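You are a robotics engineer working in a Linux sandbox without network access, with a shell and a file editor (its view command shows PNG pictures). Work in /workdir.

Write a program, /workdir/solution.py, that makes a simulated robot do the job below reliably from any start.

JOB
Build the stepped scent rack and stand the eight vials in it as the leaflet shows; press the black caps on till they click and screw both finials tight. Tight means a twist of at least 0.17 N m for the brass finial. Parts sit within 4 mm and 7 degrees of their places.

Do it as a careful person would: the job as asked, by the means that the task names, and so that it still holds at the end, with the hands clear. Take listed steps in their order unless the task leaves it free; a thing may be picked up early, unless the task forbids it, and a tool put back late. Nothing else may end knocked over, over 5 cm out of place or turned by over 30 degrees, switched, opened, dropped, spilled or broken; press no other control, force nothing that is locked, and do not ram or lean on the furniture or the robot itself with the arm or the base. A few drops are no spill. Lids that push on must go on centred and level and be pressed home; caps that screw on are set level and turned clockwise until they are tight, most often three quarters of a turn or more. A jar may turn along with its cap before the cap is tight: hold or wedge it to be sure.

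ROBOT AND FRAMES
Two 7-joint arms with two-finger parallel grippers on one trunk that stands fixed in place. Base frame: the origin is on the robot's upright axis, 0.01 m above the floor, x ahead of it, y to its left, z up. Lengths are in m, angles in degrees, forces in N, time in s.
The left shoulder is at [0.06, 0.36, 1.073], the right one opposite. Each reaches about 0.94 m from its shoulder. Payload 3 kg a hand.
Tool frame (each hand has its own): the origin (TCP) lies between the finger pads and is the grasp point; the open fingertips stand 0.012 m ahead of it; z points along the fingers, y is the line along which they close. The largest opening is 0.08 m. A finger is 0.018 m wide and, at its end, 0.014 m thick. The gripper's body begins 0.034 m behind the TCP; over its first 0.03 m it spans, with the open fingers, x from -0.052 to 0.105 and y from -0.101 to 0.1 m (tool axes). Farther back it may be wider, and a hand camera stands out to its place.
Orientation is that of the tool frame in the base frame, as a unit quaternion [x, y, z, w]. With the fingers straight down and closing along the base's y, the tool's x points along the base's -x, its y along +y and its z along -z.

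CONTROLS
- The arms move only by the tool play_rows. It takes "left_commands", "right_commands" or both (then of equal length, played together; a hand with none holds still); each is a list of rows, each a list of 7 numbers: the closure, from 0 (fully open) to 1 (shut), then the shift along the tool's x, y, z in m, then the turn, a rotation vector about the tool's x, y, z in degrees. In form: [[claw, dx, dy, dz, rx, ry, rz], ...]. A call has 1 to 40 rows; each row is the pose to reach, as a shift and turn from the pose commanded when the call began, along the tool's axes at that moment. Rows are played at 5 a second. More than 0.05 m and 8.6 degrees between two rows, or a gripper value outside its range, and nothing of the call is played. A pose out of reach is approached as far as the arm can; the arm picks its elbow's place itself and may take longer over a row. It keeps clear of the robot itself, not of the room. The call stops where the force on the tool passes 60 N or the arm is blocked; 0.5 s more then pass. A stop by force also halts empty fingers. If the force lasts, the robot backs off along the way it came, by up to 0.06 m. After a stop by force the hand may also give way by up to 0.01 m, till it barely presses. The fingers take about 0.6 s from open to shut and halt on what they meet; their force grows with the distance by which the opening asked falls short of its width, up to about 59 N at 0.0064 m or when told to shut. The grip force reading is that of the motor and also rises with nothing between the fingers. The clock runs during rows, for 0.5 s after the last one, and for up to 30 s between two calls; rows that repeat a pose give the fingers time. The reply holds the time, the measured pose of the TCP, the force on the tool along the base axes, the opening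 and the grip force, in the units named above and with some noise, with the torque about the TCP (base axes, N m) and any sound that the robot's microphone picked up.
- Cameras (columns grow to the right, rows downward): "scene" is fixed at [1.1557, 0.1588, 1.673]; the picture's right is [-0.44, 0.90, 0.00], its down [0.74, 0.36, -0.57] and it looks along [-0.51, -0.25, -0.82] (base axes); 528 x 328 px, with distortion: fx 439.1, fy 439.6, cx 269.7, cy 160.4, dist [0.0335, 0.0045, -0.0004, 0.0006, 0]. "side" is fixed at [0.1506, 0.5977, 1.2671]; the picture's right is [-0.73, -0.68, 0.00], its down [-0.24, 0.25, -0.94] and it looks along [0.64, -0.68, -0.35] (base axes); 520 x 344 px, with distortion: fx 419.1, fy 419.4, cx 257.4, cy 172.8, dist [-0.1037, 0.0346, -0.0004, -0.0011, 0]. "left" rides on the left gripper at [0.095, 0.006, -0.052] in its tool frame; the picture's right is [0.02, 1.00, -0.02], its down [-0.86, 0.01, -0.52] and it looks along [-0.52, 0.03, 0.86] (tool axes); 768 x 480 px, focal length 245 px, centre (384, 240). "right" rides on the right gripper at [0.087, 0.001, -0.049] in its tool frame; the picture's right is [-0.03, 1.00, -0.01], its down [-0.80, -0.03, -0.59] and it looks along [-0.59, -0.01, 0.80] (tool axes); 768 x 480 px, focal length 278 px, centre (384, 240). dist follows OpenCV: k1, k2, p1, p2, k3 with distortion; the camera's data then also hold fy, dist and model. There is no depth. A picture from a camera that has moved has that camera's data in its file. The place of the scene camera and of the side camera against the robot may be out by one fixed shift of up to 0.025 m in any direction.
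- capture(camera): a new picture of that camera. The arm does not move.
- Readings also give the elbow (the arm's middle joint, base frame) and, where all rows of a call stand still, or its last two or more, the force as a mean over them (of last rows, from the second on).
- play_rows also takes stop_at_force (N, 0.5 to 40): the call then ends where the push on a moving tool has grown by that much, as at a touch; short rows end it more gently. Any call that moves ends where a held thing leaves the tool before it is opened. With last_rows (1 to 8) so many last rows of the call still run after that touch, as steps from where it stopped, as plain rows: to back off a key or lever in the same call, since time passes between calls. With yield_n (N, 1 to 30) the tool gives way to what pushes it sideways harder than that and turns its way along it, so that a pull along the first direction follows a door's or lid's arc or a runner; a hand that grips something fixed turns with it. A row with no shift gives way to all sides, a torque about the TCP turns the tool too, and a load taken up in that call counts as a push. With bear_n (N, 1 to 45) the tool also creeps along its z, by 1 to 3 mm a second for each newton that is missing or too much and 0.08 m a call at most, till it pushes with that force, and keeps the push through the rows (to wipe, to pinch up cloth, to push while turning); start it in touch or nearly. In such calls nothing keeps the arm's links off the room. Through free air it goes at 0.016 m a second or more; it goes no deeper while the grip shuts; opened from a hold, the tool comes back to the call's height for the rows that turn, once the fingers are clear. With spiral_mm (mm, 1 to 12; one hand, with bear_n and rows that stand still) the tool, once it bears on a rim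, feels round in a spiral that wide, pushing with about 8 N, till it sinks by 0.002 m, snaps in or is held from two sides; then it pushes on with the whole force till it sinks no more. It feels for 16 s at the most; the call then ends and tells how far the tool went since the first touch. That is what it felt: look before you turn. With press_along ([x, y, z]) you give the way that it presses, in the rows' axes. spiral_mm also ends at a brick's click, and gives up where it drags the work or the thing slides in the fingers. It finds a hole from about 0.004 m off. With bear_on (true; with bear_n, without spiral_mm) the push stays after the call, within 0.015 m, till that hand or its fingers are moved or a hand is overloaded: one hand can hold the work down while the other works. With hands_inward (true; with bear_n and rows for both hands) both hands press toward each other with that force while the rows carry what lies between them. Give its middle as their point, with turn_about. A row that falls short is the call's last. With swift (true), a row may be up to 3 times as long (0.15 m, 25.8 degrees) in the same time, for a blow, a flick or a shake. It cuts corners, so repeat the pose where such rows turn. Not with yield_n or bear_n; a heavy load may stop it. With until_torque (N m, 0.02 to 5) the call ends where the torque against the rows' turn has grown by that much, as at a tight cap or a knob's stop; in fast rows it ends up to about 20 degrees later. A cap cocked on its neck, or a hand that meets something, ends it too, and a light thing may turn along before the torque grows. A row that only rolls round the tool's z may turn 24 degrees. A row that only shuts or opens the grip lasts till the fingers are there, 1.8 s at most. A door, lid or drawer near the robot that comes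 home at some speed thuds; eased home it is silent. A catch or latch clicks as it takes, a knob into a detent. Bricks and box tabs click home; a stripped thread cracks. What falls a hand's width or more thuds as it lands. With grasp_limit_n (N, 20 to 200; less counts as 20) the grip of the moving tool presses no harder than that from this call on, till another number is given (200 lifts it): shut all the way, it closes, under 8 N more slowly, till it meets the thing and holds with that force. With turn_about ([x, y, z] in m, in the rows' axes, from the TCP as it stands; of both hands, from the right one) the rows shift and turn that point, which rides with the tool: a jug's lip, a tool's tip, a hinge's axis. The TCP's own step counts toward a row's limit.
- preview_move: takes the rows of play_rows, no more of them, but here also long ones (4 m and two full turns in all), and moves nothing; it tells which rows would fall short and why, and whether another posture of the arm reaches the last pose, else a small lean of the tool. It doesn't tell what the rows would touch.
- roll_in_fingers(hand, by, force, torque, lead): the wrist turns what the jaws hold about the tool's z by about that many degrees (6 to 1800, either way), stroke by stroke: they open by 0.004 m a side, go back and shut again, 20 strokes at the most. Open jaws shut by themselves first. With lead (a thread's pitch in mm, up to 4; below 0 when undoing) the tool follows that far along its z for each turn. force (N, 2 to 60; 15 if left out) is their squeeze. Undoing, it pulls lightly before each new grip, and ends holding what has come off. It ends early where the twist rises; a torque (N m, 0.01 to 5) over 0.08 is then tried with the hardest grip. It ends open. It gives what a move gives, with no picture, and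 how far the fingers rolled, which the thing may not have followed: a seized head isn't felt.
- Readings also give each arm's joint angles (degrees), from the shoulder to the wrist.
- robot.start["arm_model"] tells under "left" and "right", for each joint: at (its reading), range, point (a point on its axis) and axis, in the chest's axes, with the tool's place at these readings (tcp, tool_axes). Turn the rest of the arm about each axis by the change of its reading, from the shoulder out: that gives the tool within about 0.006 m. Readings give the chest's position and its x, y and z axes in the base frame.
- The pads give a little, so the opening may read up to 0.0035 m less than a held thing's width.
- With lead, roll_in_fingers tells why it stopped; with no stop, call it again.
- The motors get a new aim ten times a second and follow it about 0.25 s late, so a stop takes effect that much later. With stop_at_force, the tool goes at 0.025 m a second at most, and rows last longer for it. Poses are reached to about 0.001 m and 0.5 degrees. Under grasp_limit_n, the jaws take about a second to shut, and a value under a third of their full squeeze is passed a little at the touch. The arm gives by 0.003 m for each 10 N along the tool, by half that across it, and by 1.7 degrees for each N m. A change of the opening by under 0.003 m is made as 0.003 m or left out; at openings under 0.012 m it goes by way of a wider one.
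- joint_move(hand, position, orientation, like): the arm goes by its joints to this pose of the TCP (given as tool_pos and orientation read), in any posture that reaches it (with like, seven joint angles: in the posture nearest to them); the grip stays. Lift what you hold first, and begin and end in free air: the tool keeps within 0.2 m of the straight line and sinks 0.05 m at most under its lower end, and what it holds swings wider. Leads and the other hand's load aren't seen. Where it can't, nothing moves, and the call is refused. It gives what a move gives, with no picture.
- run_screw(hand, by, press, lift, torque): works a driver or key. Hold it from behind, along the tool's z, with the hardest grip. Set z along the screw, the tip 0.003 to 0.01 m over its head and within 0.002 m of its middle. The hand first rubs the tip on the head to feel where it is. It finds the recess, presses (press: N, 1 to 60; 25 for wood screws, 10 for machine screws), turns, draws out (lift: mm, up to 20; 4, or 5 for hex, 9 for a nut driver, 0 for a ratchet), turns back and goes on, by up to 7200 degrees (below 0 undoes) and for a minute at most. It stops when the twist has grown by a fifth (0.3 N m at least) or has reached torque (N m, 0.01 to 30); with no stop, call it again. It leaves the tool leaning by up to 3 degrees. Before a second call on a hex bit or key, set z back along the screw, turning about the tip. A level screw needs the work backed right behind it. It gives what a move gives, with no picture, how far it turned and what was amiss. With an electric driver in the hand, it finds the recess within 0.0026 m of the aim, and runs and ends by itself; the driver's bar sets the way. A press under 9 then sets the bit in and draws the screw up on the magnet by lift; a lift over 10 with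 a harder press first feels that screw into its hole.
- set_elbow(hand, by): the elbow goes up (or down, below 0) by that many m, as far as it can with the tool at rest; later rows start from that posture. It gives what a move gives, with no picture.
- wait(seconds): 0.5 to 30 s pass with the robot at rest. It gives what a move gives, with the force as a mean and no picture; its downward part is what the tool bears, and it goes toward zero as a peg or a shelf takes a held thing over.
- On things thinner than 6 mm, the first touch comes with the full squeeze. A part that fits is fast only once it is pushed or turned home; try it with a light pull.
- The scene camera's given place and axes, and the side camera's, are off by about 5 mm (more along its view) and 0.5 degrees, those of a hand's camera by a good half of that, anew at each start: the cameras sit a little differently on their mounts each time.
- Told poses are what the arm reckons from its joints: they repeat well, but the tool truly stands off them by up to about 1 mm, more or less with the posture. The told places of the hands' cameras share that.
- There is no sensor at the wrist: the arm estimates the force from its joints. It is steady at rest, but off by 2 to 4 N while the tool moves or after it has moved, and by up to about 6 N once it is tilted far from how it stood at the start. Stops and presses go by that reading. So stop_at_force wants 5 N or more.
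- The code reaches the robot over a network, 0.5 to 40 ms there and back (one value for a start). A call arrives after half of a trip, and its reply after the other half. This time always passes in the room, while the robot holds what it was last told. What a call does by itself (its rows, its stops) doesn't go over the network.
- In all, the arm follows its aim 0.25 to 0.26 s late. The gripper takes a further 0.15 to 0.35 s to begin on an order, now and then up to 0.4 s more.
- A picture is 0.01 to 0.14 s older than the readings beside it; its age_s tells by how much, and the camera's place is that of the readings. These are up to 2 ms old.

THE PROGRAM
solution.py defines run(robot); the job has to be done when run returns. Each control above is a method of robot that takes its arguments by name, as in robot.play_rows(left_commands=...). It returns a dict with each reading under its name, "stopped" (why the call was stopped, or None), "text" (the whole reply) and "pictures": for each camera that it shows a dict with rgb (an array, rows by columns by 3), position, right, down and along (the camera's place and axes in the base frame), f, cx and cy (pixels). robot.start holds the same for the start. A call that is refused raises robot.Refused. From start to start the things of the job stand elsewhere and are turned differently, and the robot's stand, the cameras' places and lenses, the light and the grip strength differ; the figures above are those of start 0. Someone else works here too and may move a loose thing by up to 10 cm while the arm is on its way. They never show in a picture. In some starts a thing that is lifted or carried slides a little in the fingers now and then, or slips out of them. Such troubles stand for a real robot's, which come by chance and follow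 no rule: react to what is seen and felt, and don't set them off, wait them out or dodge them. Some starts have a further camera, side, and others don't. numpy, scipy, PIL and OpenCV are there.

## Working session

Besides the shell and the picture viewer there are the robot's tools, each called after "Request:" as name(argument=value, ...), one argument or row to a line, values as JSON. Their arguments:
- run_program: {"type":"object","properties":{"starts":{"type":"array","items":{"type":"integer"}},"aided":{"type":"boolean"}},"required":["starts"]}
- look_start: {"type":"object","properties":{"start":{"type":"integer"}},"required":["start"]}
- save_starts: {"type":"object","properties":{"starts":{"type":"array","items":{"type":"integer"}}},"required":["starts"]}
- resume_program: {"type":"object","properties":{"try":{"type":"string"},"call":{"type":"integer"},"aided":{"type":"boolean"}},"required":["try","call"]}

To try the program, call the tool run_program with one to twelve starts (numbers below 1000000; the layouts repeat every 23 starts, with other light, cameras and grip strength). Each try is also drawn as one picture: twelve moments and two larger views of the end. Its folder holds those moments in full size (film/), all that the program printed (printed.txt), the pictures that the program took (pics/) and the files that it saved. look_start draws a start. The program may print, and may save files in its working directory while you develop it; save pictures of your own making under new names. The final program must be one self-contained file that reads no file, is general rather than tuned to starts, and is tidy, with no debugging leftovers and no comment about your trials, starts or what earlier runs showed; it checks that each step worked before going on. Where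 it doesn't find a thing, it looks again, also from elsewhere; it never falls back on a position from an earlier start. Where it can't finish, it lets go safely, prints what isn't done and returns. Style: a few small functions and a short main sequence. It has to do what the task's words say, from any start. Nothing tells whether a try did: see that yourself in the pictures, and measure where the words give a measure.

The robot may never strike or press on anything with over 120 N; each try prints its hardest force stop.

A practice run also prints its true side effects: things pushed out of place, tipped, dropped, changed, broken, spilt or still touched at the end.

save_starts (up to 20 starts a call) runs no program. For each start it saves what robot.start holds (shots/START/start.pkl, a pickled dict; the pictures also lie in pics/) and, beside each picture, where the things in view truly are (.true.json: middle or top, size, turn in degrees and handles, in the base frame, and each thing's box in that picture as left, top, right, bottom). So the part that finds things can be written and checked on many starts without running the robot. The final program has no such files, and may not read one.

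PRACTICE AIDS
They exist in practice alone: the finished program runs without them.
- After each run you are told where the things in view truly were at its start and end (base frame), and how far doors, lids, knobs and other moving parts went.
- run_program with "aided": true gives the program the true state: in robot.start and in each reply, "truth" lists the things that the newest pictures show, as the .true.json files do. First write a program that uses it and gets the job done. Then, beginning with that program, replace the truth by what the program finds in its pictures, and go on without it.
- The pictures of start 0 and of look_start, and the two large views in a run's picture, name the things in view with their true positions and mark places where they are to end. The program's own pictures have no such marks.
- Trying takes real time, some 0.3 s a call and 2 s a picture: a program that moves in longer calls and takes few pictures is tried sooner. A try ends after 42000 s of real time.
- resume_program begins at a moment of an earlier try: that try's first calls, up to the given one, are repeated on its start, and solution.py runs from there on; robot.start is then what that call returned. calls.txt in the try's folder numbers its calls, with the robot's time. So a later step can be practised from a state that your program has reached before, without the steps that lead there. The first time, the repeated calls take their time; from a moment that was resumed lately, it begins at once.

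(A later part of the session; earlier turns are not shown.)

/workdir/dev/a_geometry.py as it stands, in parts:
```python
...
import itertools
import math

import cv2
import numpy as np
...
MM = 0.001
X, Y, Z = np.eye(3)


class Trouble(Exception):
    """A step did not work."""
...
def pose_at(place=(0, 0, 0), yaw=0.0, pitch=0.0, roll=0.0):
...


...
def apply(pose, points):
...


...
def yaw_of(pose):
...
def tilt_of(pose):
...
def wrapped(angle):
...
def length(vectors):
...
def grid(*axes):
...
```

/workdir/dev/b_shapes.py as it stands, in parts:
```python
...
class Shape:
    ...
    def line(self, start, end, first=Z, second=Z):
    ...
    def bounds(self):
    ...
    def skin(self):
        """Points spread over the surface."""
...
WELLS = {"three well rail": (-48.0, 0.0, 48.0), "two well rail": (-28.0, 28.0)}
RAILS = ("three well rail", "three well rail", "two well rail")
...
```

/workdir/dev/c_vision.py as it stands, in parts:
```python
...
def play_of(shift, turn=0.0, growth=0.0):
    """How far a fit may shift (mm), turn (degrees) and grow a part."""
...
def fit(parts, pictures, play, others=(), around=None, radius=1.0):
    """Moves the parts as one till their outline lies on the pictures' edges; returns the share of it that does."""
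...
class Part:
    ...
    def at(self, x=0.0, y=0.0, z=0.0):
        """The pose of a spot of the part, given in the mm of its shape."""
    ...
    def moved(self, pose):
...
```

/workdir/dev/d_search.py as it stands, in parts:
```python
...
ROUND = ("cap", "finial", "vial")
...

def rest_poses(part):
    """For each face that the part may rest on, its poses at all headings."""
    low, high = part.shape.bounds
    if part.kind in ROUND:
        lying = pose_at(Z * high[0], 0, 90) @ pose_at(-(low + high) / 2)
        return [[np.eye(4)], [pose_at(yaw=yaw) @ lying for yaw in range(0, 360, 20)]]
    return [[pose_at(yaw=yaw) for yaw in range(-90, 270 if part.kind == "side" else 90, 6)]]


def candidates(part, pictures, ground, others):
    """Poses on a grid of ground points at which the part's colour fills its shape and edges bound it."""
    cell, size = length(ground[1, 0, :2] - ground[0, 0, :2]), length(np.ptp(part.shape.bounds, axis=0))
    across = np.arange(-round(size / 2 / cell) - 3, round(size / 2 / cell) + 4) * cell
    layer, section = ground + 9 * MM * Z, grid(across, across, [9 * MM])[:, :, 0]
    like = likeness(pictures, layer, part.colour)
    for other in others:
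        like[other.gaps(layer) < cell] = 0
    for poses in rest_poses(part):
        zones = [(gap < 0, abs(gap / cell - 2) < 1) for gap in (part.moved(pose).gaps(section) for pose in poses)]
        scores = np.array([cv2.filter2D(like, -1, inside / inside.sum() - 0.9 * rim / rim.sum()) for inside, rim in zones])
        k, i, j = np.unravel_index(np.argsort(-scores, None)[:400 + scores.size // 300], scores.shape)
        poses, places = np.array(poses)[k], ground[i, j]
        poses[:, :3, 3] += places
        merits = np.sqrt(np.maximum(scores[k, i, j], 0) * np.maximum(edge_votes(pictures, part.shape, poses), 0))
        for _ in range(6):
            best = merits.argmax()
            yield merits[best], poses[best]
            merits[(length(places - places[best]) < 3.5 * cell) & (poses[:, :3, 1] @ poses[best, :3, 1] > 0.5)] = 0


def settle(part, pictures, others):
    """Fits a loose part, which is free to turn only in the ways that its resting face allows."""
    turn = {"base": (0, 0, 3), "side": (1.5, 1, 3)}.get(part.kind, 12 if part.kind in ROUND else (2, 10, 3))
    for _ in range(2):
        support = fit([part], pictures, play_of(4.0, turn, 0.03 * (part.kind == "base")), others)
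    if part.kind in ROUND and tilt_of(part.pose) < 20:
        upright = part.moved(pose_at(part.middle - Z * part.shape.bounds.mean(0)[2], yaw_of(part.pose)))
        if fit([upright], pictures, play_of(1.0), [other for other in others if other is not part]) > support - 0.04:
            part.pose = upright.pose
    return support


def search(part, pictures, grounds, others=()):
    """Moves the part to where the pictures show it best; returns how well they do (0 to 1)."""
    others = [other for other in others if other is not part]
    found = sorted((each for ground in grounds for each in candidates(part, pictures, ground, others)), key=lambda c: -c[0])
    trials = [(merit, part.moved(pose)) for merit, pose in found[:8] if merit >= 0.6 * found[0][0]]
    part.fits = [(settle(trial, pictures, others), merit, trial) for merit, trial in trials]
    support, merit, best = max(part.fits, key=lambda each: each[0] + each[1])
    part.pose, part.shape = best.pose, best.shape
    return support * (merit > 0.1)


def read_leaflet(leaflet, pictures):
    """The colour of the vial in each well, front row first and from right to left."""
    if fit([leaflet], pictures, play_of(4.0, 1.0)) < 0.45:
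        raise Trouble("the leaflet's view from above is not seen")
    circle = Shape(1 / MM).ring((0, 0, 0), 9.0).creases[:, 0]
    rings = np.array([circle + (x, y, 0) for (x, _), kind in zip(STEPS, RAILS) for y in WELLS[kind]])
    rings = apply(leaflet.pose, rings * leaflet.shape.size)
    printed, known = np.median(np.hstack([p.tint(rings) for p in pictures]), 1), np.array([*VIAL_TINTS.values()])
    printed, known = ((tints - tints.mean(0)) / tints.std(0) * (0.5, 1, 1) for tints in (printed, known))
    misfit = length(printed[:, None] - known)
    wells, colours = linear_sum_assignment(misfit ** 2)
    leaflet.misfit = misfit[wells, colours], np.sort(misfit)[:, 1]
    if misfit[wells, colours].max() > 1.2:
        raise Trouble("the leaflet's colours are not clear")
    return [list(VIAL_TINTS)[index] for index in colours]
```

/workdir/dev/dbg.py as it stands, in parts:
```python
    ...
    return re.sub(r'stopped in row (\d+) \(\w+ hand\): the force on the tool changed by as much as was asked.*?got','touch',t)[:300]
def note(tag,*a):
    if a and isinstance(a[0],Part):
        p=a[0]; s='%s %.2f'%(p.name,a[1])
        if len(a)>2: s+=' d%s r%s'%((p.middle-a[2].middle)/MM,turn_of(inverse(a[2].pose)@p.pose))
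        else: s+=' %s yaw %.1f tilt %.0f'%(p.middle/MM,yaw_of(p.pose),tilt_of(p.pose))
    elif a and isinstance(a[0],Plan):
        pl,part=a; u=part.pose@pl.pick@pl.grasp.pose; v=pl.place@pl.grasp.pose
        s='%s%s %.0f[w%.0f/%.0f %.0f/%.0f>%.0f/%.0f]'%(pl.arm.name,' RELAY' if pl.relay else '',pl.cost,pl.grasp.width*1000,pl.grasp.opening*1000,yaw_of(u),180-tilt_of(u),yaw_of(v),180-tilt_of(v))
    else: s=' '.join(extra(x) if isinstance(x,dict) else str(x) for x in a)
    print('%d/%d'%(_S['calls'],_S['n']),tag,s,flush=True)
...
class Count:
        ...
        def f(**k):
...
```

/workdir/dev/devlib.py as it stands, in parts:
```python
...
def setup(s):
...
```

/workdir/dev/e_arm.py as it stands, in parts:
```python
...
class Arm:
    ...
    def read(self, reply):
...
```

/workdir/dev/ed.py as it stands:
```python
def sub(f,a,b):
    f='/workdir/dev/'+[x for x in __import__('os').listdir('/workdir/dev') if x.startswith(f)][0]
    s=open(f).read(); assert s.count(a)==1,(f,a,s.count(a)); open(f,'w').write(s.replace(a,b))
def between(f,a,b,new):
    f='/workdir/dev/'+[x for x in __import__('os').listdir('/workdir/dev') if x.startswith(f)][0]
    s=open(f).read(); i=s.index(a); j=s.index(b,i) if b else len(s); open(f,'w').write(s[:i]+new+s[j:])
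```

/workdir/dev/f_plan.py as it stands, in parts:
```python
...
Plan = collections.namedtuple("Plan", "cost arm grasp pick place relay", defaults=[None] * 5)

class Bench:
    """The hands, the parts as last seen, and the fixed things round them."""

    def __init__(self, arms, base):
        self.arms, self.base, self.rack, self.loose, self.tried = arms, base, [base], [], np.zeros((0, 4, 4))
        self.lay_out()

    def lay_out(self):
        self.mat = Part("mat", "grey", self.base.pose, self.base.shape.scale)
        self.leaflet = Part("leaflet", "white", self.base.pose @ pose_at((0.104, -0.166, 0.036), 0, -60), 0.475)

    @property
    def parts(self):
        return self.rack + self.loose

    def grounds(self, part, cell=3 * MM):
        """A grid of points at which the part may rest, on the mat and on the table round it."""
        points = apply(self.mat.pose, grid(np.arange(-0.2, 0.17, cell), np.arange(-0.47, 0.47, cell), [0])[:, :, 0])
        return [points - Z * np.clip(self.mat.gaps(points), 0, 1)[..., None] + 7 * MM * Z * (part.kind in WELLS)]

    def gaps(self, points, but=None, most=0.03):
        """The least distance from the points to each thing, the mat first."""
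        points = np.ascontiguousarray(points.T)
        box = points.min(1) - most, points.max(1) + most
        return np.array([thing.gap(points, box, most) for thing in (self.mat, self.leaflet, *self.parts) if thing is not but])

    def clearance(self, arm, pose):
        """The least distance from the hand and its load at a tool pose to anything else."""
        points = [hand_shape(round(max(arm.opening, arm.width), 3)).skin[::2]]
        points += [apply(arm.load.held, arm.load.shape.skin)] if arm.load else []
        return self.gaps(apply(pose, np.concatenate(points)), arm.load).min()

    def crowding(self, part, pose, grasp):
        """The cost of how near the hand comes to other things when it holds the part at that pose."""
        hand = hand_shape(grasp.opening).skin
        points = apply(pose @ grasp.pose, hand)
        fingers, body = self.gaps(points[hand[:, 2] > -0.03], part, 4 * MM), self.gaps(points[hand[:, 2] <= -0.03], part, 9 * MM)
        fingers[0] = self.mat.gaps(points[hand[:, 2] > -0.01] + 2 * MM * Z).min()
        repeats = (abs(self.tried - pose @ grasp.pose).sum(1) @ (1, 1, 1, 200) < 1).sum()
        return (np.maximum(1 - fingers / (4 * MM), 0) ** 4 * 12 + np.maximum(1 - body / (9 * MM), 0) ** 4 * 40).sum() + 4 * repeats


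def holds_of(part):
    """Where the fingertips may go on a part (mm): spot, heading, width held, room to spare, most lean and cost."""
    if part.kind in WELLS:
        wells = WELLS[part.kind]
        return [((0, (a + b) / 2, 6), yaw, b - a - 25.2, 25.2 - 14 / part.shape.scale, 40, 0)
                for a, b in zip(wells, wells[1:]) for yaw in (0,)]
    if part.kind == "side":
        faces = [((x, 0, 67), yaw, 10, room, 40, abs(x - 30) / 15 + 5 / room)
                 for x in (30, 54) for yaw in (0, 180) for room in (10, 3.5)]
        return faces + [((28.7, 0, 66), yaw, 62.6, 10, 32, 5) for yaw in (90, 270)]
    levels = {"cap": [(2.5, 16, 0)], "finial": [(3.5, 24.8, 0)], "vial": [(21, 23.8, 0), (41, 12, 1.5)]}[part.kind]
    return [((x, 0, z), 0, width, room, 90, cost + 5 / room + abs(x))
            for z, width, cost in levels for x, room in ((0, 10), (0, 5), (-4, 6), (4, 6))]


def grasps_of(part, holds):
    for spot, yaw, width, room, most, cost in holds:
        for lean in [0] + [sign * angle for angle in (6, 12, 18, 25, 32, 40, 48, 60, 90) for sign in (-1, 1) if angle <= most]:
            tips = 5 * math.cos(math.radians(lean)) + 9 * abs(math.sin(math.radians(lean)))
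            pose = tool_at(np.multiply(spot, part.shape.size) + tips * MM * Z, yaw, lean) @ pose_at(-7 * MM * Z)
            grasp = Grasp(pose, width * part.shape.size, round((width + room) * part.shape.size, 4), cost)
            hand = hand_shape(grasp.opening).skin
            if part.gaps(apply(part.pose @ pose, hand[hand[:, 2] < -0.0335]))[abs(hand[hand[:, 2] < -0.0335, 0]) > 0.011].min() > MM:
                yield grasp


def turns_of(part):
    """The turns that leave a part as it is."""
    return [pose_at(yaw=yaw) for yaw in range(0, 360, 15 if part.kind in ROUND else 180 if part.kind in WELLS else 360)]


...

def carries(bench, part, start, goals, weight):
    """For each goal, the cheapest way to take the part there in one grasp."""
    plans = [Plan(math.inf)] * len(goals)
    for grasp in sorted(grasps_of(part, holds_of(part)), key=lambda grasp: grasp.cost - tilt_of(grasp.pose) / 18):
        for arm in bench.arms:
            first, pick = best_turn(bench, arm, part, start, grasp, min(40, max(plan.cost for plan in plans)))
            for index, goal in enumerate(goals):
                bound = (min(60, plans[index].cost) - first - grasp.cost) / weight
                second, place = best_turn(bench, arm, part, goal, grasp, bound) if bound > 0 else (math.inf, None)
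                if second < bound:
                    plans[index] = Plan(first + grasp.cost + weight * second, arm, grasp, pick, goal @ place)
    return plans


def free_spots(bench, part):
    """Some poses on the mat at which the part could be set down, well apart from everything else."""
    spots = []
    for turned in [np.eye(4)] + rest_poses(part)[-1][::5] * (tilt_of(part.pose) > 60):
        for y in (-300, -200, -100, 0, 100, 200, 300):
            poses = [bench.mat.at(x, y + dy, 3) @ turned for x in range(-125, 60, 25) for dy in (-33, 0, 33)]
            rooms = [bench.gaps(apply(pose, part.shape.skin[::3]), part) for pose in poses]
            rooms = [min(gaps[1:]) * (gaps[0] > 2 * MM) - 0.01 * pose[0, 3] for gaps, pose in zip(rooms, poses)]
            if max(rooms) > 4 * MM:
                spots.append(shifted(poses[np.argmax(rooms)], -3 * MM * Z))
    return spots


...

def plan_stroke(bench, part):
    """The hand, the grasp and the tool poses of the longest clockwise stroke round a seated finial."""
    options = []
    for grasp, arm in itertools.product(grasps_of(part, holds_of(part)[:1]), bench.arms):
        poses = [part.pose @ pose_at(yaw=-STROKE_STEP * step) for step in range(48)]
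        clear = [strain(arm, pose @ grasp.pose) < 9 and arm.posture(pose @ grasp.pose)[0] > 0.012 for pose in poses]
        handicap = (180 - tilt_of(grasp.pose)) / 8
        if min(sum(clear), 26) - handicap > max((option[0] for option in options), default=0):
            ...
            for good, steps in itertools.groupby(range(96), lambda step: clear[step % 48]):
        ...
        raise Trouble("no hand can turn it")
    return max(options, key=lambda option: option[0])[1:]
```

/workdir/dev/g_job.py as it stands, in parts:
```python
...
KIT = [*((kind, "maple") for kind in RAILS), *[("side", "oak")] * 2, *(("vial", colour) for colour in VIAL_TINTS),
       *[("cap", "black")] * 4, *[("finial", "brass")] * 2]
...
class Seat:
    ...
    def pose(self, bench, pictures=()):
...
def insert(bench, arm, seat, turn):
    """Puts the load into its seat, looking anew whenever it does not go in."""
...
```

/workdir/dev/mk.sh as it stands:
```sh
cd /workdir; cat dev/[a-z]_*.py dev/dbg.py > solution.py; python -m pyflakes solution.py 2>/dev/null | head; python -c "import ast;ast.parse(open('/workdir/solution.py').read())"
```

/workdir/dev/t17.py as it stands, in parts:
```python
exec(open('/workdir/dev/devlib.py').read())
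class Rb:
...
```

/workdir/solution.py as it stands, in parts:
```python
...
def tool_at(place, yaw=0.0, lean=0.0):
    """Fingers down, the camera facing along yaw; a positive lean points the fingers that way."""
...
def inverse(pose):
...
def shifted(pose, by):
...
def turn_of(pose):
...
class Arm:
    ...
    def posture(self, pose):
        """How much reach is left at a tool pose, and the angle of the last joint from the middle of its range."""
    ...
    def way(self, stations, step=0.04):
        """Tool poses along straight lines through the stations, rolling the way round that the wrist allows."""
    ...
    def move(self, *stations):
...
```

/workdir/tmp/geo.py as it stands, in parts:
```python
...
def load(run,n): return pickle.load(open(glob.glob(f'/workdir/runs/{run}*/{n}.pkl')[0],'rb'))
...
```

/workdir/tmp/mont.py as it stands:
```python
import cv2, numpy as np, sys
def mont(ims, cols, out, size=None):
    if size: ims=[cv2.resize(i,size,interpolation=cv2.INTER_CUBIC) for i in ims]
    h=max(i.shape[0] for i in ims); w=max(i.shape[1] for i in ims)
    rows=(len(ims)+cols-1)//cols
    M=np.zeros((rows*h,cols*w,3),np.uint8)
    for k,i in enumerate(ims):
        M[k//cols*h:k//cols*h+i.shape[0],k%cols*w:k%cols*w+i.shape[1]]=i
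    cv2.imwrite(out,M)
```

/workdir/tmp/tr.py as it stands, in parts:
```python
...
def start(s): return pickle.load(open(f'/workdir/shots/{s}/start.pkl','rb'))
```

View /workdir/tmp/v1.png

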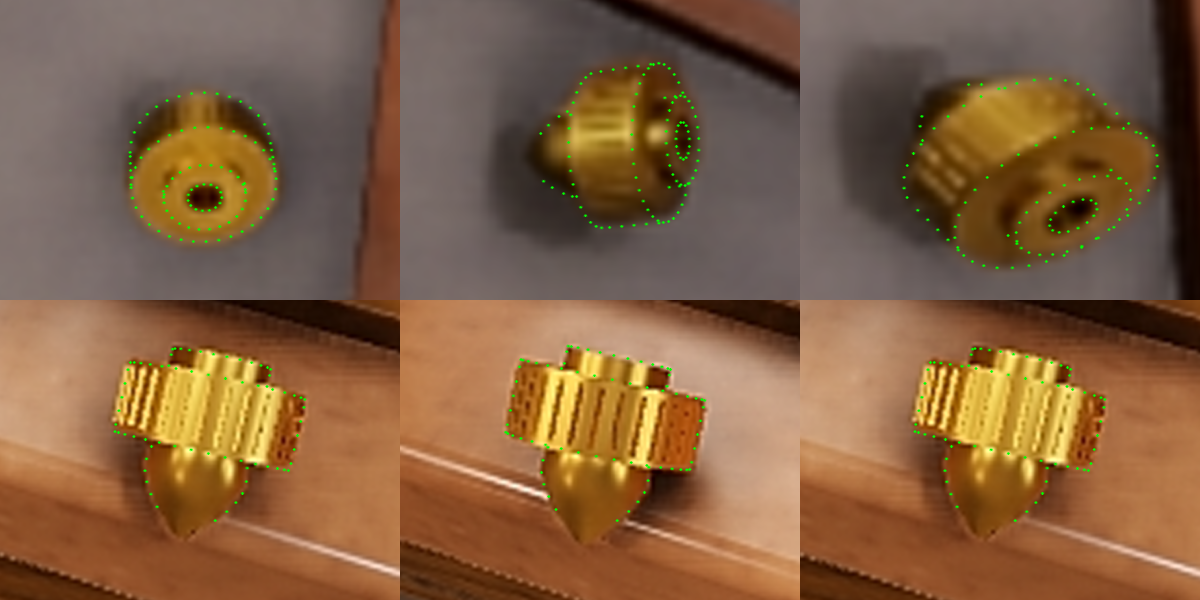

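```bash
cd /workdir; cat > dev/x5.py <<'E'
def run(robot):
    import pickle
    arm=Arm(robot,"right"); left=Arm(robot,"left"); arm.move(arm.home); left.move(left.home)
    rng=np.random.default_rng(0); out=[]
    while len(out)<500:
        p=(rng.uniform(.5,.88),rng.uniform(-.6,.2),.84); yaw=rng.uniform(-180,180); lean=rng.choice([-50,-40,-25,25,40,50])
        T=tool_at(p,yaw,lean); sp,w=arm.posture(T)
        if sp<-.02 or abs(w)>170: continue
        poses=list(arm.way([shifted(T,.1*Z),T])); poses=poses[::-3][::-1]
        rows=[np.r_[0,s[:3,3],turn_of(s)].tolist() for s in (inverse(arm.aim)@q for q in poses)]
        try: r=robot.preview_move(right_commands=rows); t=r['text']; keys={k:v for k,v in r.items() if k not in('text','pictures')}
        except robot.Refused as e: t='REFUSED '+str(e); keys=None
        out.append((p,yaw,lean,sp,w,len(rows),t,keys))
    pickle.dump((out,robot.start['arm_model']),open('prev.pkl','wb'))
    print(' '*3000+'end')
E
cat dev/[a-z]_*.py dev/x5.py > solution.py
```

```text
(no output)
```

Request:
run_program(
  starts=[3],
  aided=true,
)

```text
start 3: the program ran to its end; ended at 9 s after 504 calls; force stops 0; side effects: none; picture: runs/020_start3/film.png
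truly, at the start (base frame, m): stepped side middle [0.747, 0.059, 0.889], turned 91.0 degrees; stepped side middle [0.747, 0.111, 0.889], turned 91.0 degrees; three well rail middle [0.718, -0.348, 0.85], turned 91.0 degrees; red essence vial middle [0.694, 0.215, 0.862], turned -86.0 degrees; teal essence vial middle [0.726, 0.158, 0.862], turned 127.0 degrees; purple essence vial middle [0.744, 0.235, 0.862], turned 129.0 degrees; three well rail middle [0.611, -0.389, 0.846], turned 94.0 degrees; pink essence vial middle [0.684, 0.152, 0.862], turned -72.0 degrees; orange essence vial middle [0.782, 0.173, 0.862], turned 73.0 degrees; green essence vial middle [0.628, 0.2, 0.862], turned -2.0 degrees; two well rail middle [0.779, -0.335, 0.85], turned 84.0 degrees; yellow essence vial middle [0.623, 0.114, 0.862], turned 46.0 degrees; blue essence vial middle [0.618, 0.16, 0.862], turned 152.0 degrees; black pin cap middle [0.588, -0.074, 0.836], turned -88.0 degrees; black pin cap middle [0.656, 0.071, 0.844], turned 166.0 degrees; black pin cap middle [0.59, -0.168, 0.836], turned -8.0 degrees
truly, at the end (base frame, m): stepped side middle [0.747, 0.059, 0.889], turned 91.0 degrees; stepped side middle [0.747, 0.111, 0.889], turned 91.0 degrees; three well rail middle [0.718, -0.348, 0.85], turned 91.0 degrees; red essence vial middle [0.694, 0.215, 0.862], turned -86.0 degrees; teal essence vial middle [0.726, 0.158, 0.862], turned 127.0 degrees; purple essence vial middle [0.744, 0.235, 0.862], turned 129.0 degrees; three well rail middle [0.611, -0.389, 0.846], turned 94.0 degrees; pink essence vial middle [0.684, 0.152, 0.862], turned -72.0 degrees; orange essence vial middle [0.782, 0.173, 0.862], turned 73.0 degrees; green essence vial middle [0.628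, 0.2, 0.862], turned -2.0 degrees; two well rail middle [0.779, -0.335, 0.85], turned 84.0 degrees; yellow essence vial middle [0.623, 0.114, 0.862], turned 46.0 degrees; blue essence vial middle [0.618, 0.16, 0.862], turned 152.0 degrees; black pin cap middle [0.588, -0.074, 0.836], turned -88.0 degrees; black pin cap middle [0.656, 0.071, 0.844], turned 166.0 degrees; black pin cap middle [0.59, -0.168, 0.836], turned -8.0 degrees
                                                                                                                                                                                                                                                                                                                                                                                                                                                                                                                                                                                                                                                                                                                                                                                                                                                                                                                                                                                                                                                                                                                                                                                                                                                                                                                                                                                                                                                                                                                                                                                                                                                                                                                                                                                                                                                                                                                                                                                                                                          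                                                                                                                                                                                                                                                                                                                                                                                                                                                                                                                                                      end
```

```bash
cd /workdir; bash dev/mk.sh; python - <<'E'
import pickle,re,collections,numpy as np,cv2
out,model=pickle.load(open('runs/020_start3/prev.pkl','rb'))
c=collections.Counter(re.sub(r'-?[\d.]+','N',o[6]) for o in out)
for k,v in c.most_common(6): print(v,k[:420])
print(out[0][7]); print([j['range'] for j in model['right']['joints']] if 'joints' in model['right'] else model['right'].keys())
im=np.full((560,1080,3),255,np.uint8)
ok=c.most_common(1)[0][0]
for p,yaw,lean,sp,w,n,t,k in out:
    good=re.sub(r'-?[\d.]+','N',t)==ok
    d=np.degrees(np.arctan2(p[1]+.36,p[0]-.06)); rel=(yaw+(180 if lean<0 else 0)-d+180)%360-180
    col=[25,40,50].index(abs(lean)); r=np.hypot(p[1]+.36,p[0]-.06)
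    pred=sp>0 and abs(w)<156
    cv2.circle(im,(int(col*360+180+rel),int((1-r)*950)),5,(0,160,0) if good else (0,0,255),-1 if pred else 1)
for x in (360,720): cv2.line(im,(x,0),(x,560),(0,0,0))
cv2.imwrite('tmp/v1.png',im)
E
```

```text
450 every row is in reach
15 right hand would fall short: row N, N (row N: joint N at its end (N is at the shoulder); short by N m and N degrees; another posture of the arm reaches the last pose)
9 right hand would fall short: row N, N (row N: the arm is stretched; short by N m and N degrees; no clear posture reaches the last pose from here; it does with the tool turned by [N, N, N] degrees about the base axes)
7 right hand would fall short: row N, N (row N: joint N, N at its end (N is at the shoulder); short by N m and N degrees; another posture of the arm reaches the last pose)
6 right hand would fall short: row N, N, N (row N: joint N, N at its end (N is at the shoulder); short by N m and N degrees; another posture of the arm reaches the last pose)
2 right hand would fall short: row N (row N: the arm is stretched; short by N m and N degrees; another posture of the arm reaches the last pose)
{'stopped': None, 'every row is in reach': '', 'truth': [{'name': 'stepped side', 'centre': [0.747, 0.059, 0.889], 'size': [0.01, 0.119, 0.106], 'yaw': 91.0, 'tilt': 0, 'foot_top_z': [0.836, 0.942]}, {'name': 'stepped side', 'centre': [0.747, 0.111, 0.889], 'size': [0.01, 0.119, 0.106], 'yaw': 91.0, 'tilt': 0, 'foot_top_z': [0.836, 0.942]}, {'name': 'three well rail', 'centre': [0.718, -0.348, 0.85], 'size': [0.208, 0.037, 0.014], 'yaw': 91.0, 'tilt': 0, 'foot_top_z': [0.843, 0.857]}, {'name': 'red essence vial', 'centre': [0.694, 0.215, 0.862], 'size': [0.024, 0.024, 0.052], 'yaw': -86.0, 'tilt': 0, 'foot_top_z': [0.836, 0.888]}, {'name': 'teal essence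 vial', 'centre': [0.726, 0.158, 0.862], 'size': [0.024, 0.024, 0.052], 'yaw': 127.0, 'tilt': 0, 'foot_top_z': [0.836, 0.888]}, {'name': 'purple essence vial', 'centre': [0.744, 0.235, 0.862], 'size': [0.024, 0.024, 0.052], 'yaw': 129.0, 'tilt': 0, 'foot_top_z': [0.836, 0.888]}, {'name': 'three well rail', 'centre': [0.611, -0.389, 0.846], 'size': [0.208, 0.037, 0.014], 'yaw': 94.0, 'tilt': 17, 'foot_top_z': [0.832, 0.86]}, {'name': 'pink essence vial', 'centre': [0.684, 0.152, 0.862], 'size': [0.024, 0.024, 0.052], 'yaw': -72.0, 'tilt': 0, 'foot_top_z': [0.836, 0.888]}, {'name': 'orange essence vial', 'centre': [0.782, 0.173, 0.862], 'size': [0.024, 0.024, 0.052], 'yaw': 73.0, 'tilt': 0, 'foot_top_z': [0.836, 0.888]}, {'name': 'green essence vial', 'centre': [0.628, 0.2, 0.862], 'size': [0.024, 0.024, 0.052], 'yaw': -2.0, 'tilt': 0, 'foot_top_z': [0.836, 0.888]}, {'name': 'two well rail', 'centre': [0.779, -0.335, 0.85], 'size': [0.208, 0.037, 0.014], 'yaw': 84.0, 'tilt': 0, 'foot_top_z': [0.843, 0.857]}, {'name': 'yellow essence vial', 'centre': [0.623, 0.114, 0.862], 'size': [0.024, 0.024, 0.052], 'yaw': 46.0, 'tilt': 0, 'foot_top_z': [0.836, 0.888]}, {'name': 'blue essence vial', 'centre': [0.618, 0.16, 0.862], 'size': [0.024, 0.024, 0.052], 'yaw': 152.0, 'tilt': 0, 'foot_top_z': [0.836, 0.888]}, {'name': 'black pin cap', 'centre': [0.588, -0.074, 0.836], 'size': [0.016, 0.016, 0.015], 'yaw': -88.0, 'tilt': 0, 'foot_top_z': [0.828, 0.843]}, {'name': 'black pin cap', 'centre': [0.656, 0.071, 0.844], 'size': [0.016, 0.016, 0.015], 'yaw': 166.0, 'tilt': 0, 'foot_top_z': [0.836, 0.851]}, {'name': 'black pin cap', 'centre': [0.59, -0.168, 0.836], 'size': [0.016, 0.016, 0.015], 'yaw': -8.0, 'tilt': 0, 'foot_top_z': [0.828, 0.843]}]}
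dict_keys(['at', 'range', 'point', 'axis', 'slides', 'tcp', 'tool_axes'])
```

View /workdir/tmp/v1.png

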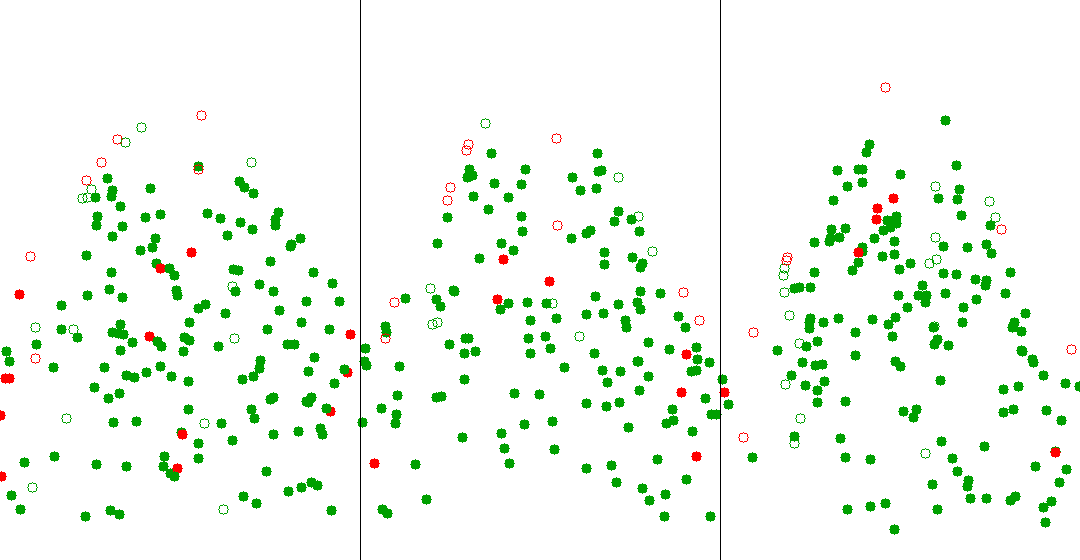

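```bash
cd /workdir; python - <<'E'
import pickle,re,collections,numpy as np,cv2
out,model=pickle.load(open('runs/020_start3/prev.pkl','rb'))
print(model['right']['range'])
L=[]
for p,yaw,lean,sp,w,n,t,k in out:
    if 'every' not in t and sp>0 and abs(w)<156:
        d=np.degrees(np.arctan2(p[1]+.36,p[0]-.06)); rel=(yaw+(180 if lean<0 else 0)-d+180)%360-180
        m=re.search(r'\(row \d+: (.*?)(\(|;).*?short by ([\d.]+) m and ([\d.]+)',t)
        L.append((round(w),round(rel),int(lean),round(sp*1000),m.group(1)[:12] if m else t[:80],m and m.group(3),m and m.group(4)))
for l in sorted(L): print(*l,end=' | ')
print([ (lo,sum(1 for o in out if lo<=abs(o[4])<lo+10 and o[3]>0 and 'every' in o[6])) for lo in range(100,170,10)])
E
```

```text
[[-164.0, 164.0], [-99.0, 99.0], [-164.0, 164.0], [6.0, 174.0], [-164.0, 164.0], [-33.0, 179.0], [-209.0, 119.0]]
65 -41 -50 151 joint 7 at i 0.011 44.0 | 72 -43 -40 189 joint 7 at i 0.012 51.0 | 80 -36 -40 155 joint 7 at i 0.011 46.0 | 86 -24 -50 131 joint 7 at i 0.005 23.0 | 89 -22 -50 121 joint 7 at i 0.006 23.0 | 96 -31 -25 217 joint 7 at i 0.009 45.0 | 99 141 40 90 joint 2, 7 a 0.011 55.0 | 103 147 40 42 joint 7 at i 0.012 57.0 | 108 151 25 149 joint 2, 7 a 0.009 44.0 | 110 -20 -25 153 joint 7 at i 0.008 38.0 | 111 156 50 100 joint 2, 7 a 0.005 30.0 | 113 156 40 139 joint 2, 7 a 0.007 31.0 | 120 -6 -50 113 joint 7 at i 0.004 17.0 | 124 168 25 100 joint 2, 7 a 0.006 33.0 | 126 170 25 58 joint 2, 7 a 0.009 48.0 | 131 -3 -25 364 joint 7 at i 0.002 6.0 | 135 -180 25 143 joint 2, 7 a 0.003 16.0 | 136 -179 25 207 joint 2, 7 a 0.003 10.0 | 139 -176 50 24 joint 2, 7 a 0.006 28.0 | 139 3 -25 329 joint 7 at i 0.003 22.0 | 140 -174 25 104 joint 2, 7 a 0.006 30.0 | 143 -171 25 105 joint 2, 7 a 0.006 28.0 | 149 -165 40 139 joint 2, 7 a 0.061 1.0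 | 150 12 -25 139 joint 7 at i 0.001 5.0 | 153 -161 25 20 joint 7 at i 0.002 16.0 | 153 10 -40 192 joint 7 at i 0.002 10.0 | [(100, 26), (110, 28), (120, 27), (130, 26), (140, 26), (150, 20), (160, 17)]
```

```bash
cd /workdir; for d in runs/019_start* runs/018_start* runs/017_start1*; do echo -n "$d: "; grep -B4 "placed brass" $d/printed.txt | grep "lower\|placed" | sed -E 's/^[0-9]+\/[0-9]+ //; s/ +/ /g; s/touch.*//; s/ r\[.*//; s/placed brass finial//' | tr '\n' ';'; python - <<E
import pickle; print(round(pickle.load(open('$d/p020.pkl','rb'))['parts'][0][3],3))
E
done; grep -h "heard" runs/019_start*/printed.txt | grep -o "heard.*" | sort | uniq -c; grep -h -B1 "press 12" runs/019_start*/printed.txt | grep lower | sed -E 's/.*\[(.*)\].*/\1/' | awk '{printf "%s ",$3}'
```

```text
runs/019_start12: lower 0 [0.5 0.6 8. ] ; 0.75 d[-0.1 -0.2 4.8];lower 0 [ 0.4 0.1 -0.2] ; 0.72 d[-0.5 0.5 -0.8];lower 0 [0.5 0.2 7.9] ; 0.77 d[-0.2 0.1 5.1];lower 0 [ 0.1 -0.3 -0.3] ; 0.78 d[ 0.1 0.2 -0.9];0.975
runs/019_start19: lower 0 [0.1 0.3 9. ] ; 0.81 d[-0.1 -0. 5.1];lower 0 [ 0.2 0.3 -0.1] ; 0.81 d[ 0. -0.4 0.2];lower 0 [ 0.5 -0.2 7.6] ; 0.75 d[-0.1 -1.2 4.9]; 0.86 d[-0.5 -0.6 0.3];0.932
runs/019_start2: lower 0 [ 0.1 0.1 10.2] ; 0.70 d[-0.3 -0.7 6.6]; 0.77 d[-0.1 -0.6 -0.1];lower 0 [0.6 0.2 9. ] ; 0.77 d[-0.5 -0.1 6.4]; 0.77 d[-0.1 -1. -0.1];0.985
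runs/019_start6: lower 0 [0.3 0.2 8.8] ; 0.71 d[ 0.3 -0. 5.9]; 0.74 d[ 0.6 -0.1 -1. ];lower 0 [ 0.3 -0.2 8.8] ; 0.75 d[ 0.1 -0. 5.6]; 0.72 d[ 0.2 -1. 0.2];0.972
runs/018_start19: runs/017_start12: lower 0 [0.3 0.1 8.1] ; 0.76 d[-0.1 0.1 4.5]; 0.71 d[-0.5 0.4 -0.8];0.976
runs/017_start19: lower 0 [-0.1 -0.1 8.4] ; 0.82 d[-0.3 -0. 4.9];0.93
     16 heard: snap | touch
3.7 4.8 3.7 3.7 4.7 4.9 4.9 4.3 4.1 3.9 3.9 4.3 4.3 4.3 3.5 4.9 Traceback (most recent call last):
  File "<stdin>", line 1, in <module>
FileNotFoundError: [Errno 2] No such file or directory: 'runs/018_start19/p020.pkl'
```

```bash
cd /workdir; grep -h " rack " runs/019_start*/printed.txt | awk '{print $5}' | sort -n | head -5 | tr '\n' ' '; grep -h " settled " runs/019_start*/printed.txt | grep -o " 0\.[0-9][0-9] " | sort -n | head -8 | tr '\n' ' '; cat dev/t17.py dev/t9.py dev/both.sh; python - <<'E'
import sys; sys.path.insert(0,'dev')
from ed import *
between('d_','def rest_poses(','def candidates(','''def rest_poses(part):
    """For each face that the part may rest on, its poses at all headings."""
    faces = {"cap": [(0, 0), (90, 0), (180, 0)], "finial": [(0, 0), (90, 0), (128, 0)], "vial": [(0, 0), (90, 0)],
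             "side": [(0, 0), (0, 90), (0, -90)]}
    for pitch, roll in faces.get(part.kind, [(0, 0)]):
        resting = pose_at(pitch=pitch, roll=roll) @ pose_at(-part.shape.bounds.mean(0))
        resting = shifted(resting, -Z * apply(resting, np.r_[part.shape.skin, [0 * Z]])[:, 2].min())
        if part.kind in ROUND:
            yield [pose_at(yaw=yaw) @ resting for yaw in range(0, 360, 20 if pitch % 180 else 360)]
        else:
            yield [pose_at(yaw=yaw) @ resting for yaw in range(-90, 270 if part.kind == "side" else 90, 6)]


''')
sub('d_','ground + 9 * MM * Z, grid(across, across, [9 * MM])','ground + 8.5 * MM * Z, grid(across, across, [8.5 * MM])')
between('d_','def settle(','def read_leaflet(','''def settle(part, pictures, others):
    """Fits a loose part, which is free to turn only in the ways that its resting face allows."""
    turn = {"base": (0, 0, 3), "side": (1.5, 1, 3)}.get(part.kind, (2, 10, 3))
    turn = 12 if part.kind in ROUND or tilt_of(part.pose) > 45 else turn
    for _ in range(2):
        support = fit([part], pictures, play_of(4.0, turn, 0.03 * (part.kind == "base")), others)
    if part.kind in ROUND:
        part.pose = pose_at(part.pose[:3, 3], math.degrees(math.atan2(part.pose[1, 2], part.pose[0, 2])), tilt_of(part.pose))
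        upright = part.moved(pose_at(part.middle - part.shape.bounds.mean(0)))
        others = [other for other in others if other is not part]
        if tilt_of(part.pose) < 20 and fit([upright], pictures, play_of(1.0), others) > support - 0.04:
            part.pose = upright.pose
    return support


def search(part, pictures, grounds, others=()):
    """Moves the part to where the pictures show it best; returns how well they do (0 to 1)."""
    others = [other for other in others if other is not part]
    found = sorted((each for ground in grounds for each in candidates(part, pictures, ground, others)), key=lambda c: -c[0])
    trials = [(merit, part.moved(pose)) for merit, pose in found[:10] if merit >= 0.6 * found[0][0]]
    fits = [(settle(trial, pictures, others), merit, trial) for merit, trial in trials]
    note("fits", fits)
    support, merit, best = max(fits, key=lambda each: each[0] + each[1])
    part.pose, part.shape = best.pose, best.shape
    return support * (merit > 0.1)


''')
sub('d_','''    leaflet.misfit = misfit[wells, colours], np.sort(misfit)[:, 1]
''','')
sub('dbg','''def note(tag,*a):
''','''def note(tag,*a):
    if tag=='fits': return
''')
open('dev/devlib.py','a').write('''NOTES={}
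def note(tag,*a): NOTES[tag]=a
''')
E
```

```text
0.54 0.57 0.60 0.60 0.62  0.60   0.69   0.69   0.71   0.71   0.71   0.71   0.71  exec(open('/workdir/dev/devlib.py').read())
class Rb:
    def __init__(s,k): s.start=pickle.load(open(f'/workdir/shots/{k}/start.pkl','rb'))
    def capture(s,camera): return s.start
def desc(pl,part):
    a=part.pose@pl.pick@pl.grasp.pose; b=pl.place@pl.grasp.pose
    return '%s%s %.0f[w%.0f %.0f/%.0f>%.0f/%.0f]'%(pl.arm.name[0].upper(),'*' if pl.relay else '',pl.cost,pl.grasp.opening*1000,yaw_of(a),180-tilt_of(a),yaw_of(b),180-tilt_of(b))
for s in map(int,sys.argv[1:]):
    P=load_parts(s)[:-1]; rb=Rb(s); B=Bench([Arm(rb,'right'),Arm(rb,'left')],P[0]); B.loose=P[1:]; b=B.base
    for p in B.loose:
        if tilt_of(p.pose)<6: p.pose=pose_at(p.pose[:3,3],yaw_of(p.pose))
    goals=[('side',b.at(0,y,6)) for y in (-90,90)]+[(RAILS[i],b.at(STEPS[i][0],0,6+STEPS[i][1])) for i in (0,1)]+[('cap',b.at(STEPS[i][0],y,20+STEPS[i][1])) for i in (0,1) for y in (-90,90)]+[(RAILS[2],b.at(40,0,89.8))]+[('finial',b.at(40,y,103.8)) for y in (-90,90)]+[('vial',b.at(STEPS[i][0],y,10+STEPS[i][1])) for i in (2,1,0) for y in WELLS[RAILS[i]]]
    out=''; t=time.time(); last=None
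    for kind,G in goals:
        part=min([p for p in B.loose if p.kind==kind][:1 if kind=='vial' else 9],key=lambda p:carries(B,p,p.pose,[G],2)[0].cost)
        for bu in []:
            try: pl=plan_carry(B,bu,None); out+=' BURDEN '+bu.name+desc(pl,bu); bu.pose=pl.place
            except Trouble: out+=' BURDENFAIL '+bu.name
        if kind!=last: out+=' '+kind[:3]+':'; last=kind
        for k in range(4):
            try: pl=plan_carry(B,part,G)
            except Trouble: out+=' FAIL'; break
            if pl.cost>5: out+=' '+desc(pl,part)
            else: out+=' '+pl.arm.name[0]
            part.pose=pl.place
            if not pl.relay: break
        part.pose=G
        if kind=='finial':
            t0=time.time(); a,g,st=plan_stroke(B,part); out+=' S(%s %d %.0f/%.0f %.0fs)'%(a.name[0],len(st),yaw_of(st[0]),180-tilt_of(st[0]),time.time()-t0)
        B.loose.remove(part); B.rack.append(part)
    print(s,out,'%.0fs'%(time.time()-t),flush=True)
exec(open('/workdir/dev/devlib.py').read())
for s in map(int,sys.argv[1:]):
    R,L,T,P,base,sc,mat,g=setup(s)
    parts=[base]; t=time.time(); line=''
    for kind,col in [('three well rail','maple')]*2+[('two well rail','maple')]+[('side','oak')]*2+[('vial',c) for c in VIAL_TINTS]+[('cap','black')]*4+[('finial','brass')]*2:
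        p=Part(kind,col,np.eye(4),sc); sup=search(p,P,[g+Z*0.007*(kind in WELLS)],parts); parts.append(p)
        c=[np.array(k['centre']) for k in T if kind in k['name'] and (kind!='vial' or col in k['name'])]
        e=min((p.middle-k for k in c),key=length)*1000 if c else np.zeros(3)
        first=[i for i,f in enumerate(p.fits) if f[0]>min(sup-0.01,0.6)][0]
        line+=' %d:%.0f/%.0f'%(first,sup*100,p.fits[first][1]*100)
        if sup<0.55 or (length(e)>3 and kind!='cap') or (tilt_of(p.pose)>6 and kind not in WELLS): print('  %-22s %.2f tilt %2.0f'%(p.name,sup,tilt_of(p.pose)),e.round(),' '.join('%.0f/%.0f'%(f[0]*100,f[1]*100) for f in p.fits))
    print(s,line,'%.0fs'%(time.time()-t),flush=True)
    pickle.dump([(p.kind,p.colour,p.pose,p.shape.scale) for p in parts+[mat]],open(f'/workdir/tmp/parts{s}.pkl','wb'))
export OMP_NUM_THREADS=1 OPENBLAS_NUM_THREADS=1; cd /workdir; (python dev/$1.py ${2:-1 3 4 5 7 8} > tmp/o1.txt 2>&1 &  python dev/$1.py ${3:-9 11 14 16 19 21} > tmp/o2.txt 2>&1; wait); cat tmp/o1.txt tmp/o2.txt
```

```bash
cd /workdir; python - <<'E'
import sys; sys.path.insert(0,'dev')
from ed import *
between('d_','''    if part.kind in ROUND:
        part.pose = pose_at(part.pose[:3, 3], math''','def search(','''    if part.kind in ROUND and tilt_of(part.pose) < 20:
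        upright = part.moved(pose_at(part.middle - part.shape.bounds.mean(0), yaw_of(part.pose)))
        if fit([upright], pictures, play_of(1.0), [other for other in others if other is not part]) > support - 0.04:
            part.pose = upright.pose
    return support


''')
between('f_','class Bench:','    def gaps(','''class Bench:
    """The hands, the parts as last seen, the fixed things round them, and the tool poses that did not work."""

    def __init__(self, arms, base, loose):
        self.arms, self.base, self.rack, self.loose = arms, base, [base], loose
        self.planned, self.failed = [], []
        self.lay_out()

    def lay_out(self):
        self.mat = Part("mat", "grey", self.base.pose, self.base.shape.scale)
        self.leaflet = Part("leaflet", "white", self.base.pose @ pose_at((0.104, -0.166, 0.036), 0, -60), 0.475)

    @property
    def parts(self):
        return self.rack + self.loose

    def grounds(self, part, cell=3 * MM):
        """A grid of points at which the part may rest: on the table, the mat or the rack."""
        points = apply(self.mat.pose, grid(np.arange(-0.21, 0.17, cell), np.arange(-0.47, 0.47, cell), [0])[:, :, 0])
        points[..., 2] += 7 * MM * (part.kind in WELLS) - np.clip(self.mat.gaps(points), 0, 1)
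        for under in self.rack:
            top = points * (1, 1, 0) + Z * (under.pose[2, 3] + under.shape.bounds[1, 2] - MM)
            if under is not part and under.kind in ("base", *RAILS):
                points = np.where(under.gaps(top)[..., None] < 0, top, points)
        return [points]

''')
sub('f_','''        repeats = (abs(self.tried - pose @ grasp.pose).sum(1) @ (1, 1, 1, 200) < 1).sum()
''','''        repeats = sum(abs(tool - pose @ grasp.pose).sum(0) @ (1, 1, 1, 100) < 1 for tool in self.failed)
''')
sub('f_','62.6, 10, 32, 5)','62.6, 10, 48, 5)')
sub('f_','width, room, 90, cost','width, room, 135, cost')
sub('f_','48, 60, 90) for sign','48, 60, 90, 110, 135) for sign')
between('f_','def turns_of(','def carries(','''def turns_of(part, pose):
    """The turns that leave a part as it is."""
    if part.kind in ROUND:
        return [pose_at(yaw=yaw + math.degrees(math.atan2(pose[2, 1], pose[2, 0]))) for yaw in range(0, 360, 15)]
    return [pose_at(yaw=yaw) for yaw in range(0, 360, 180 if part.kind in WELLS else 360)]


def strain(arm, tool):
    """The cost of a tool pose for an arm."""
    lean, yaw, (x, y, _) = 180 - tilt_of(tool), yaw_of(tool), tool[:3, 3] - arm.shoulder
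    if lean > 52:
        return math.inf
    spare, wrist = arm.posture(tool)
    spare = min(spare, arm.posture(shifted(tool, 0.03 * Z))[0])
    if spare < 0 or abs(wrist) > 156:
        return math.inf
    backwards = abs(wrapped(yaw - math.degrees(math.atan2(y, x)) + 168 * arm.sign)) < 35
    return (lean / 18) ** 2 + backwards * lean / 5 + (wrist / 130) ** 4 + (yaw / 180) ** 2 + math.exp(-spare / 0.01)


def best_turn(bench, arm, part, pose, grasp, bound):
    """The cheapest of the equal ways to hold the part at a pose: its cost and the turn."""
    best, options = (math.inf, None), [(strain(arm, pose @ turn @ grasp.pose), turn) for turn in turns_of(part, pose)]
    for cost, turn in sorted(options, key=first_of):
        if cost < min(bound, best[0]):
            best = min(best, (cost + bench.crowding(part, pose @ turn, grasp), turn), key=first_of)
    return best


''')
sub('a_','import math\n','import math\nimport operator\n')
sub('a_','X, Y, Z = np.eye(3)\n','X, Y, Z = np.eye(3)\nfirst_of = operator.itemgetter(0)\n')
between('f_','def free_spots(','def plan_stroke(','''def free_spots(bench, part, resting):
    """Some poses on the mat at which the part could rest in that way, apart from everything else."""
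    for y in (-300, -200, -100, 0, 100, 200, 300):
        poses = [bench.mat.at(x, y + dy, 3) @ resting for x in range(-125, 60, 25) for dy in (-33, 0, 33)]
        rooms = [bench.gaps(apply(pose, part.shape.skin[::3]), part) for pose in poses]
        rooms = [min(gaps[1:]) * (gaps[0] > 2 * MM) - 0.01 * pose[0, 3] for gaps, pose in zip(rooms, poses)]
        if max(rooms) > 4 * MM:
            yield shifted(poses[np.argmax(rooms)], -3 * MM * Z)


def plan_carry(bench, part, goal):
    """The best way to the goal, or to a spot where the part stands upright or lies with its top toward the robot."""
    direct = part.kind not in ROUND or tilt_of(part.pose) < 5
    best = carries(bench, part, part.pose, [goal], 2)[0] if direct else Plan(math.inf)
    lying = [pose for poses in rest_poses(part) for pose in poses if pose[0, 2] < -0.999 and tilt_of(part.pose) > 45]
    for resting, detour in [(np.eye(4), 7)] + [(pose, 33) for pose in lying]:
        spots = list(free_spots(bench, part, resting)) if best.cost > detour + 3 else []
        plans = carries(bench, part, part.pose, spots, 1) if spots else []
        for plan in sorted(plans, key=first_of):
            if plan.cost + detour < best.cost:
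                rest = carries(bench, part, plan.place, [goal], 2)[0].cost if tilt_of(resting) < 5 else 0
                best = min(best, plan._replace(cost=plan.cost + detour + rest, relay=True), key=first_of)
    if best.arm is None:
        raise Trouble("no hand can get at it")
    bench.planned = [pose @ best.grasp.pose for pose in (part.pose @ best.pick, best.place)]
    return best


''')
sub('f_','''    return max(options, key=lambda option: option[0])[1:]
''','''    _, arm, grasp, stroke = max(options, key=first_of)
    bench.planned = stroke[:1]
    return arm, grasp, stroke
''')
E
cat > dev/t9.py <<'E'
exec(open('/workdir/dev/devlib.py').read())
for s in map(int,sys.argv[1:]):
    R,L,T,P,base,sc,mat,g=setup(s); B=Bench([],base,[])
    parts=[base]; t=time.time(); line=''
    for kind,col in KIT:
        p=Part(kind,col,np.eye(4),sc); sup=search(p,P,B.grounds(p),parts); parts.append(p); fits=NOTES['fits'][0]
        c=[np.array(k['centre']) for k in T if kind in k['name'] and (kind!='vial' or col in k['name'])]
        e=min((p.middle-k for k in c),key=length)*1000 if c else np.zeros(3)
        first=[i for i,f in enumerate(fits) if f[0]>min(sup-0.01,0.6)][0]
        line+=' %s%.0f'%('%d:'%first if first else '',sup*100)
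        if sup<0.55 or (length(e)>3 and kind!='cap') or (tilt_of(p.pose)>6 and kind not in WELLS): line+='(%s tilt %.0f e%.0f)'%(p.kind,tilt_of(p.pose),length(e))
    print(s,line,'%.0fs'%(time.time()-t),flush=True)
    pickle.dump([(p.kind,p.colour,p.pose,p.shape.scale) for p in parts+[mat]],open(f'/workdir/tmp/parts{s}.pkl','wb'))
E
sed -i "s/Arm(rb,'left')\],P\[0\]); B.loose=P\[1:\]/Arm(rb,'left')],P[0],P[1:])/" dev/t17.py; bash dev/both.sh t9
```

```text
1  67 68 67 63 67 78 77 76 66 74 72 77 72 72 65 62 66 65 51(finial tilt 0 e0) 26s
3  79 1:82 80 68 65 71 72 78 70 64 74 76 76 79 75 73 66 77 65(finial tilt 130 e0) 27s
4  79 75 68 72 73 76 84 81 79 82 78 79 78 82 75 75 78 76 73 31s
5  72 66 70 65 66 78 74 81 75 79 76 74 68 77 79 73 70 74 62 26s
7  77 79 75 68 71 72 79 73 72 75 73 73 73 74 79 72 4:82 69(finial tilt 25 e0) 69 27s
8  1:51(three well rail tilt 2 e3) 50(three well rail tilt 1 e2) 52(two well rail tilt 1 e2) 49(side tilt 1 e4) 50(side tilt 2 e4) 59 53(vial tilt 0 e4) 62 56 58 50(vial tilt 0 e13) 56(vial tilt 0 e5) 48(vial tilt 0 e5) 58 1:58 57 9:42(cap tilt 84 e469) 60 55 28s
9  78 78 76 65 73 62(vial tilt 87 e0) 71 77 72 72 74 72 75 79 76 80 78 80 48(finial tilt 101 e0) 26s
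11  74 68 72 55(side tilt 0 e1) 1:57 65 68 67 67 66 63 62 66 69 67 65 62 74 63 27s
14  70 66 72 64 65 73 72 73 72 73 69 69 65 76 76 73 77 70 67(finial tilt 26 e0) 28s
16  60 3:67 61 56 3:56 63 62 68 68 67 66 59 76 75 70 66 1:70 66 62 27s
19  79 1:82 81 75 74 78 73 82 74 77 79 80 83 91 89 86 84 81 73 25s
21  77 2:83 74 72 72 72 81 81 72 78 77 77 76 86 84 87 80 77 71 26s
```

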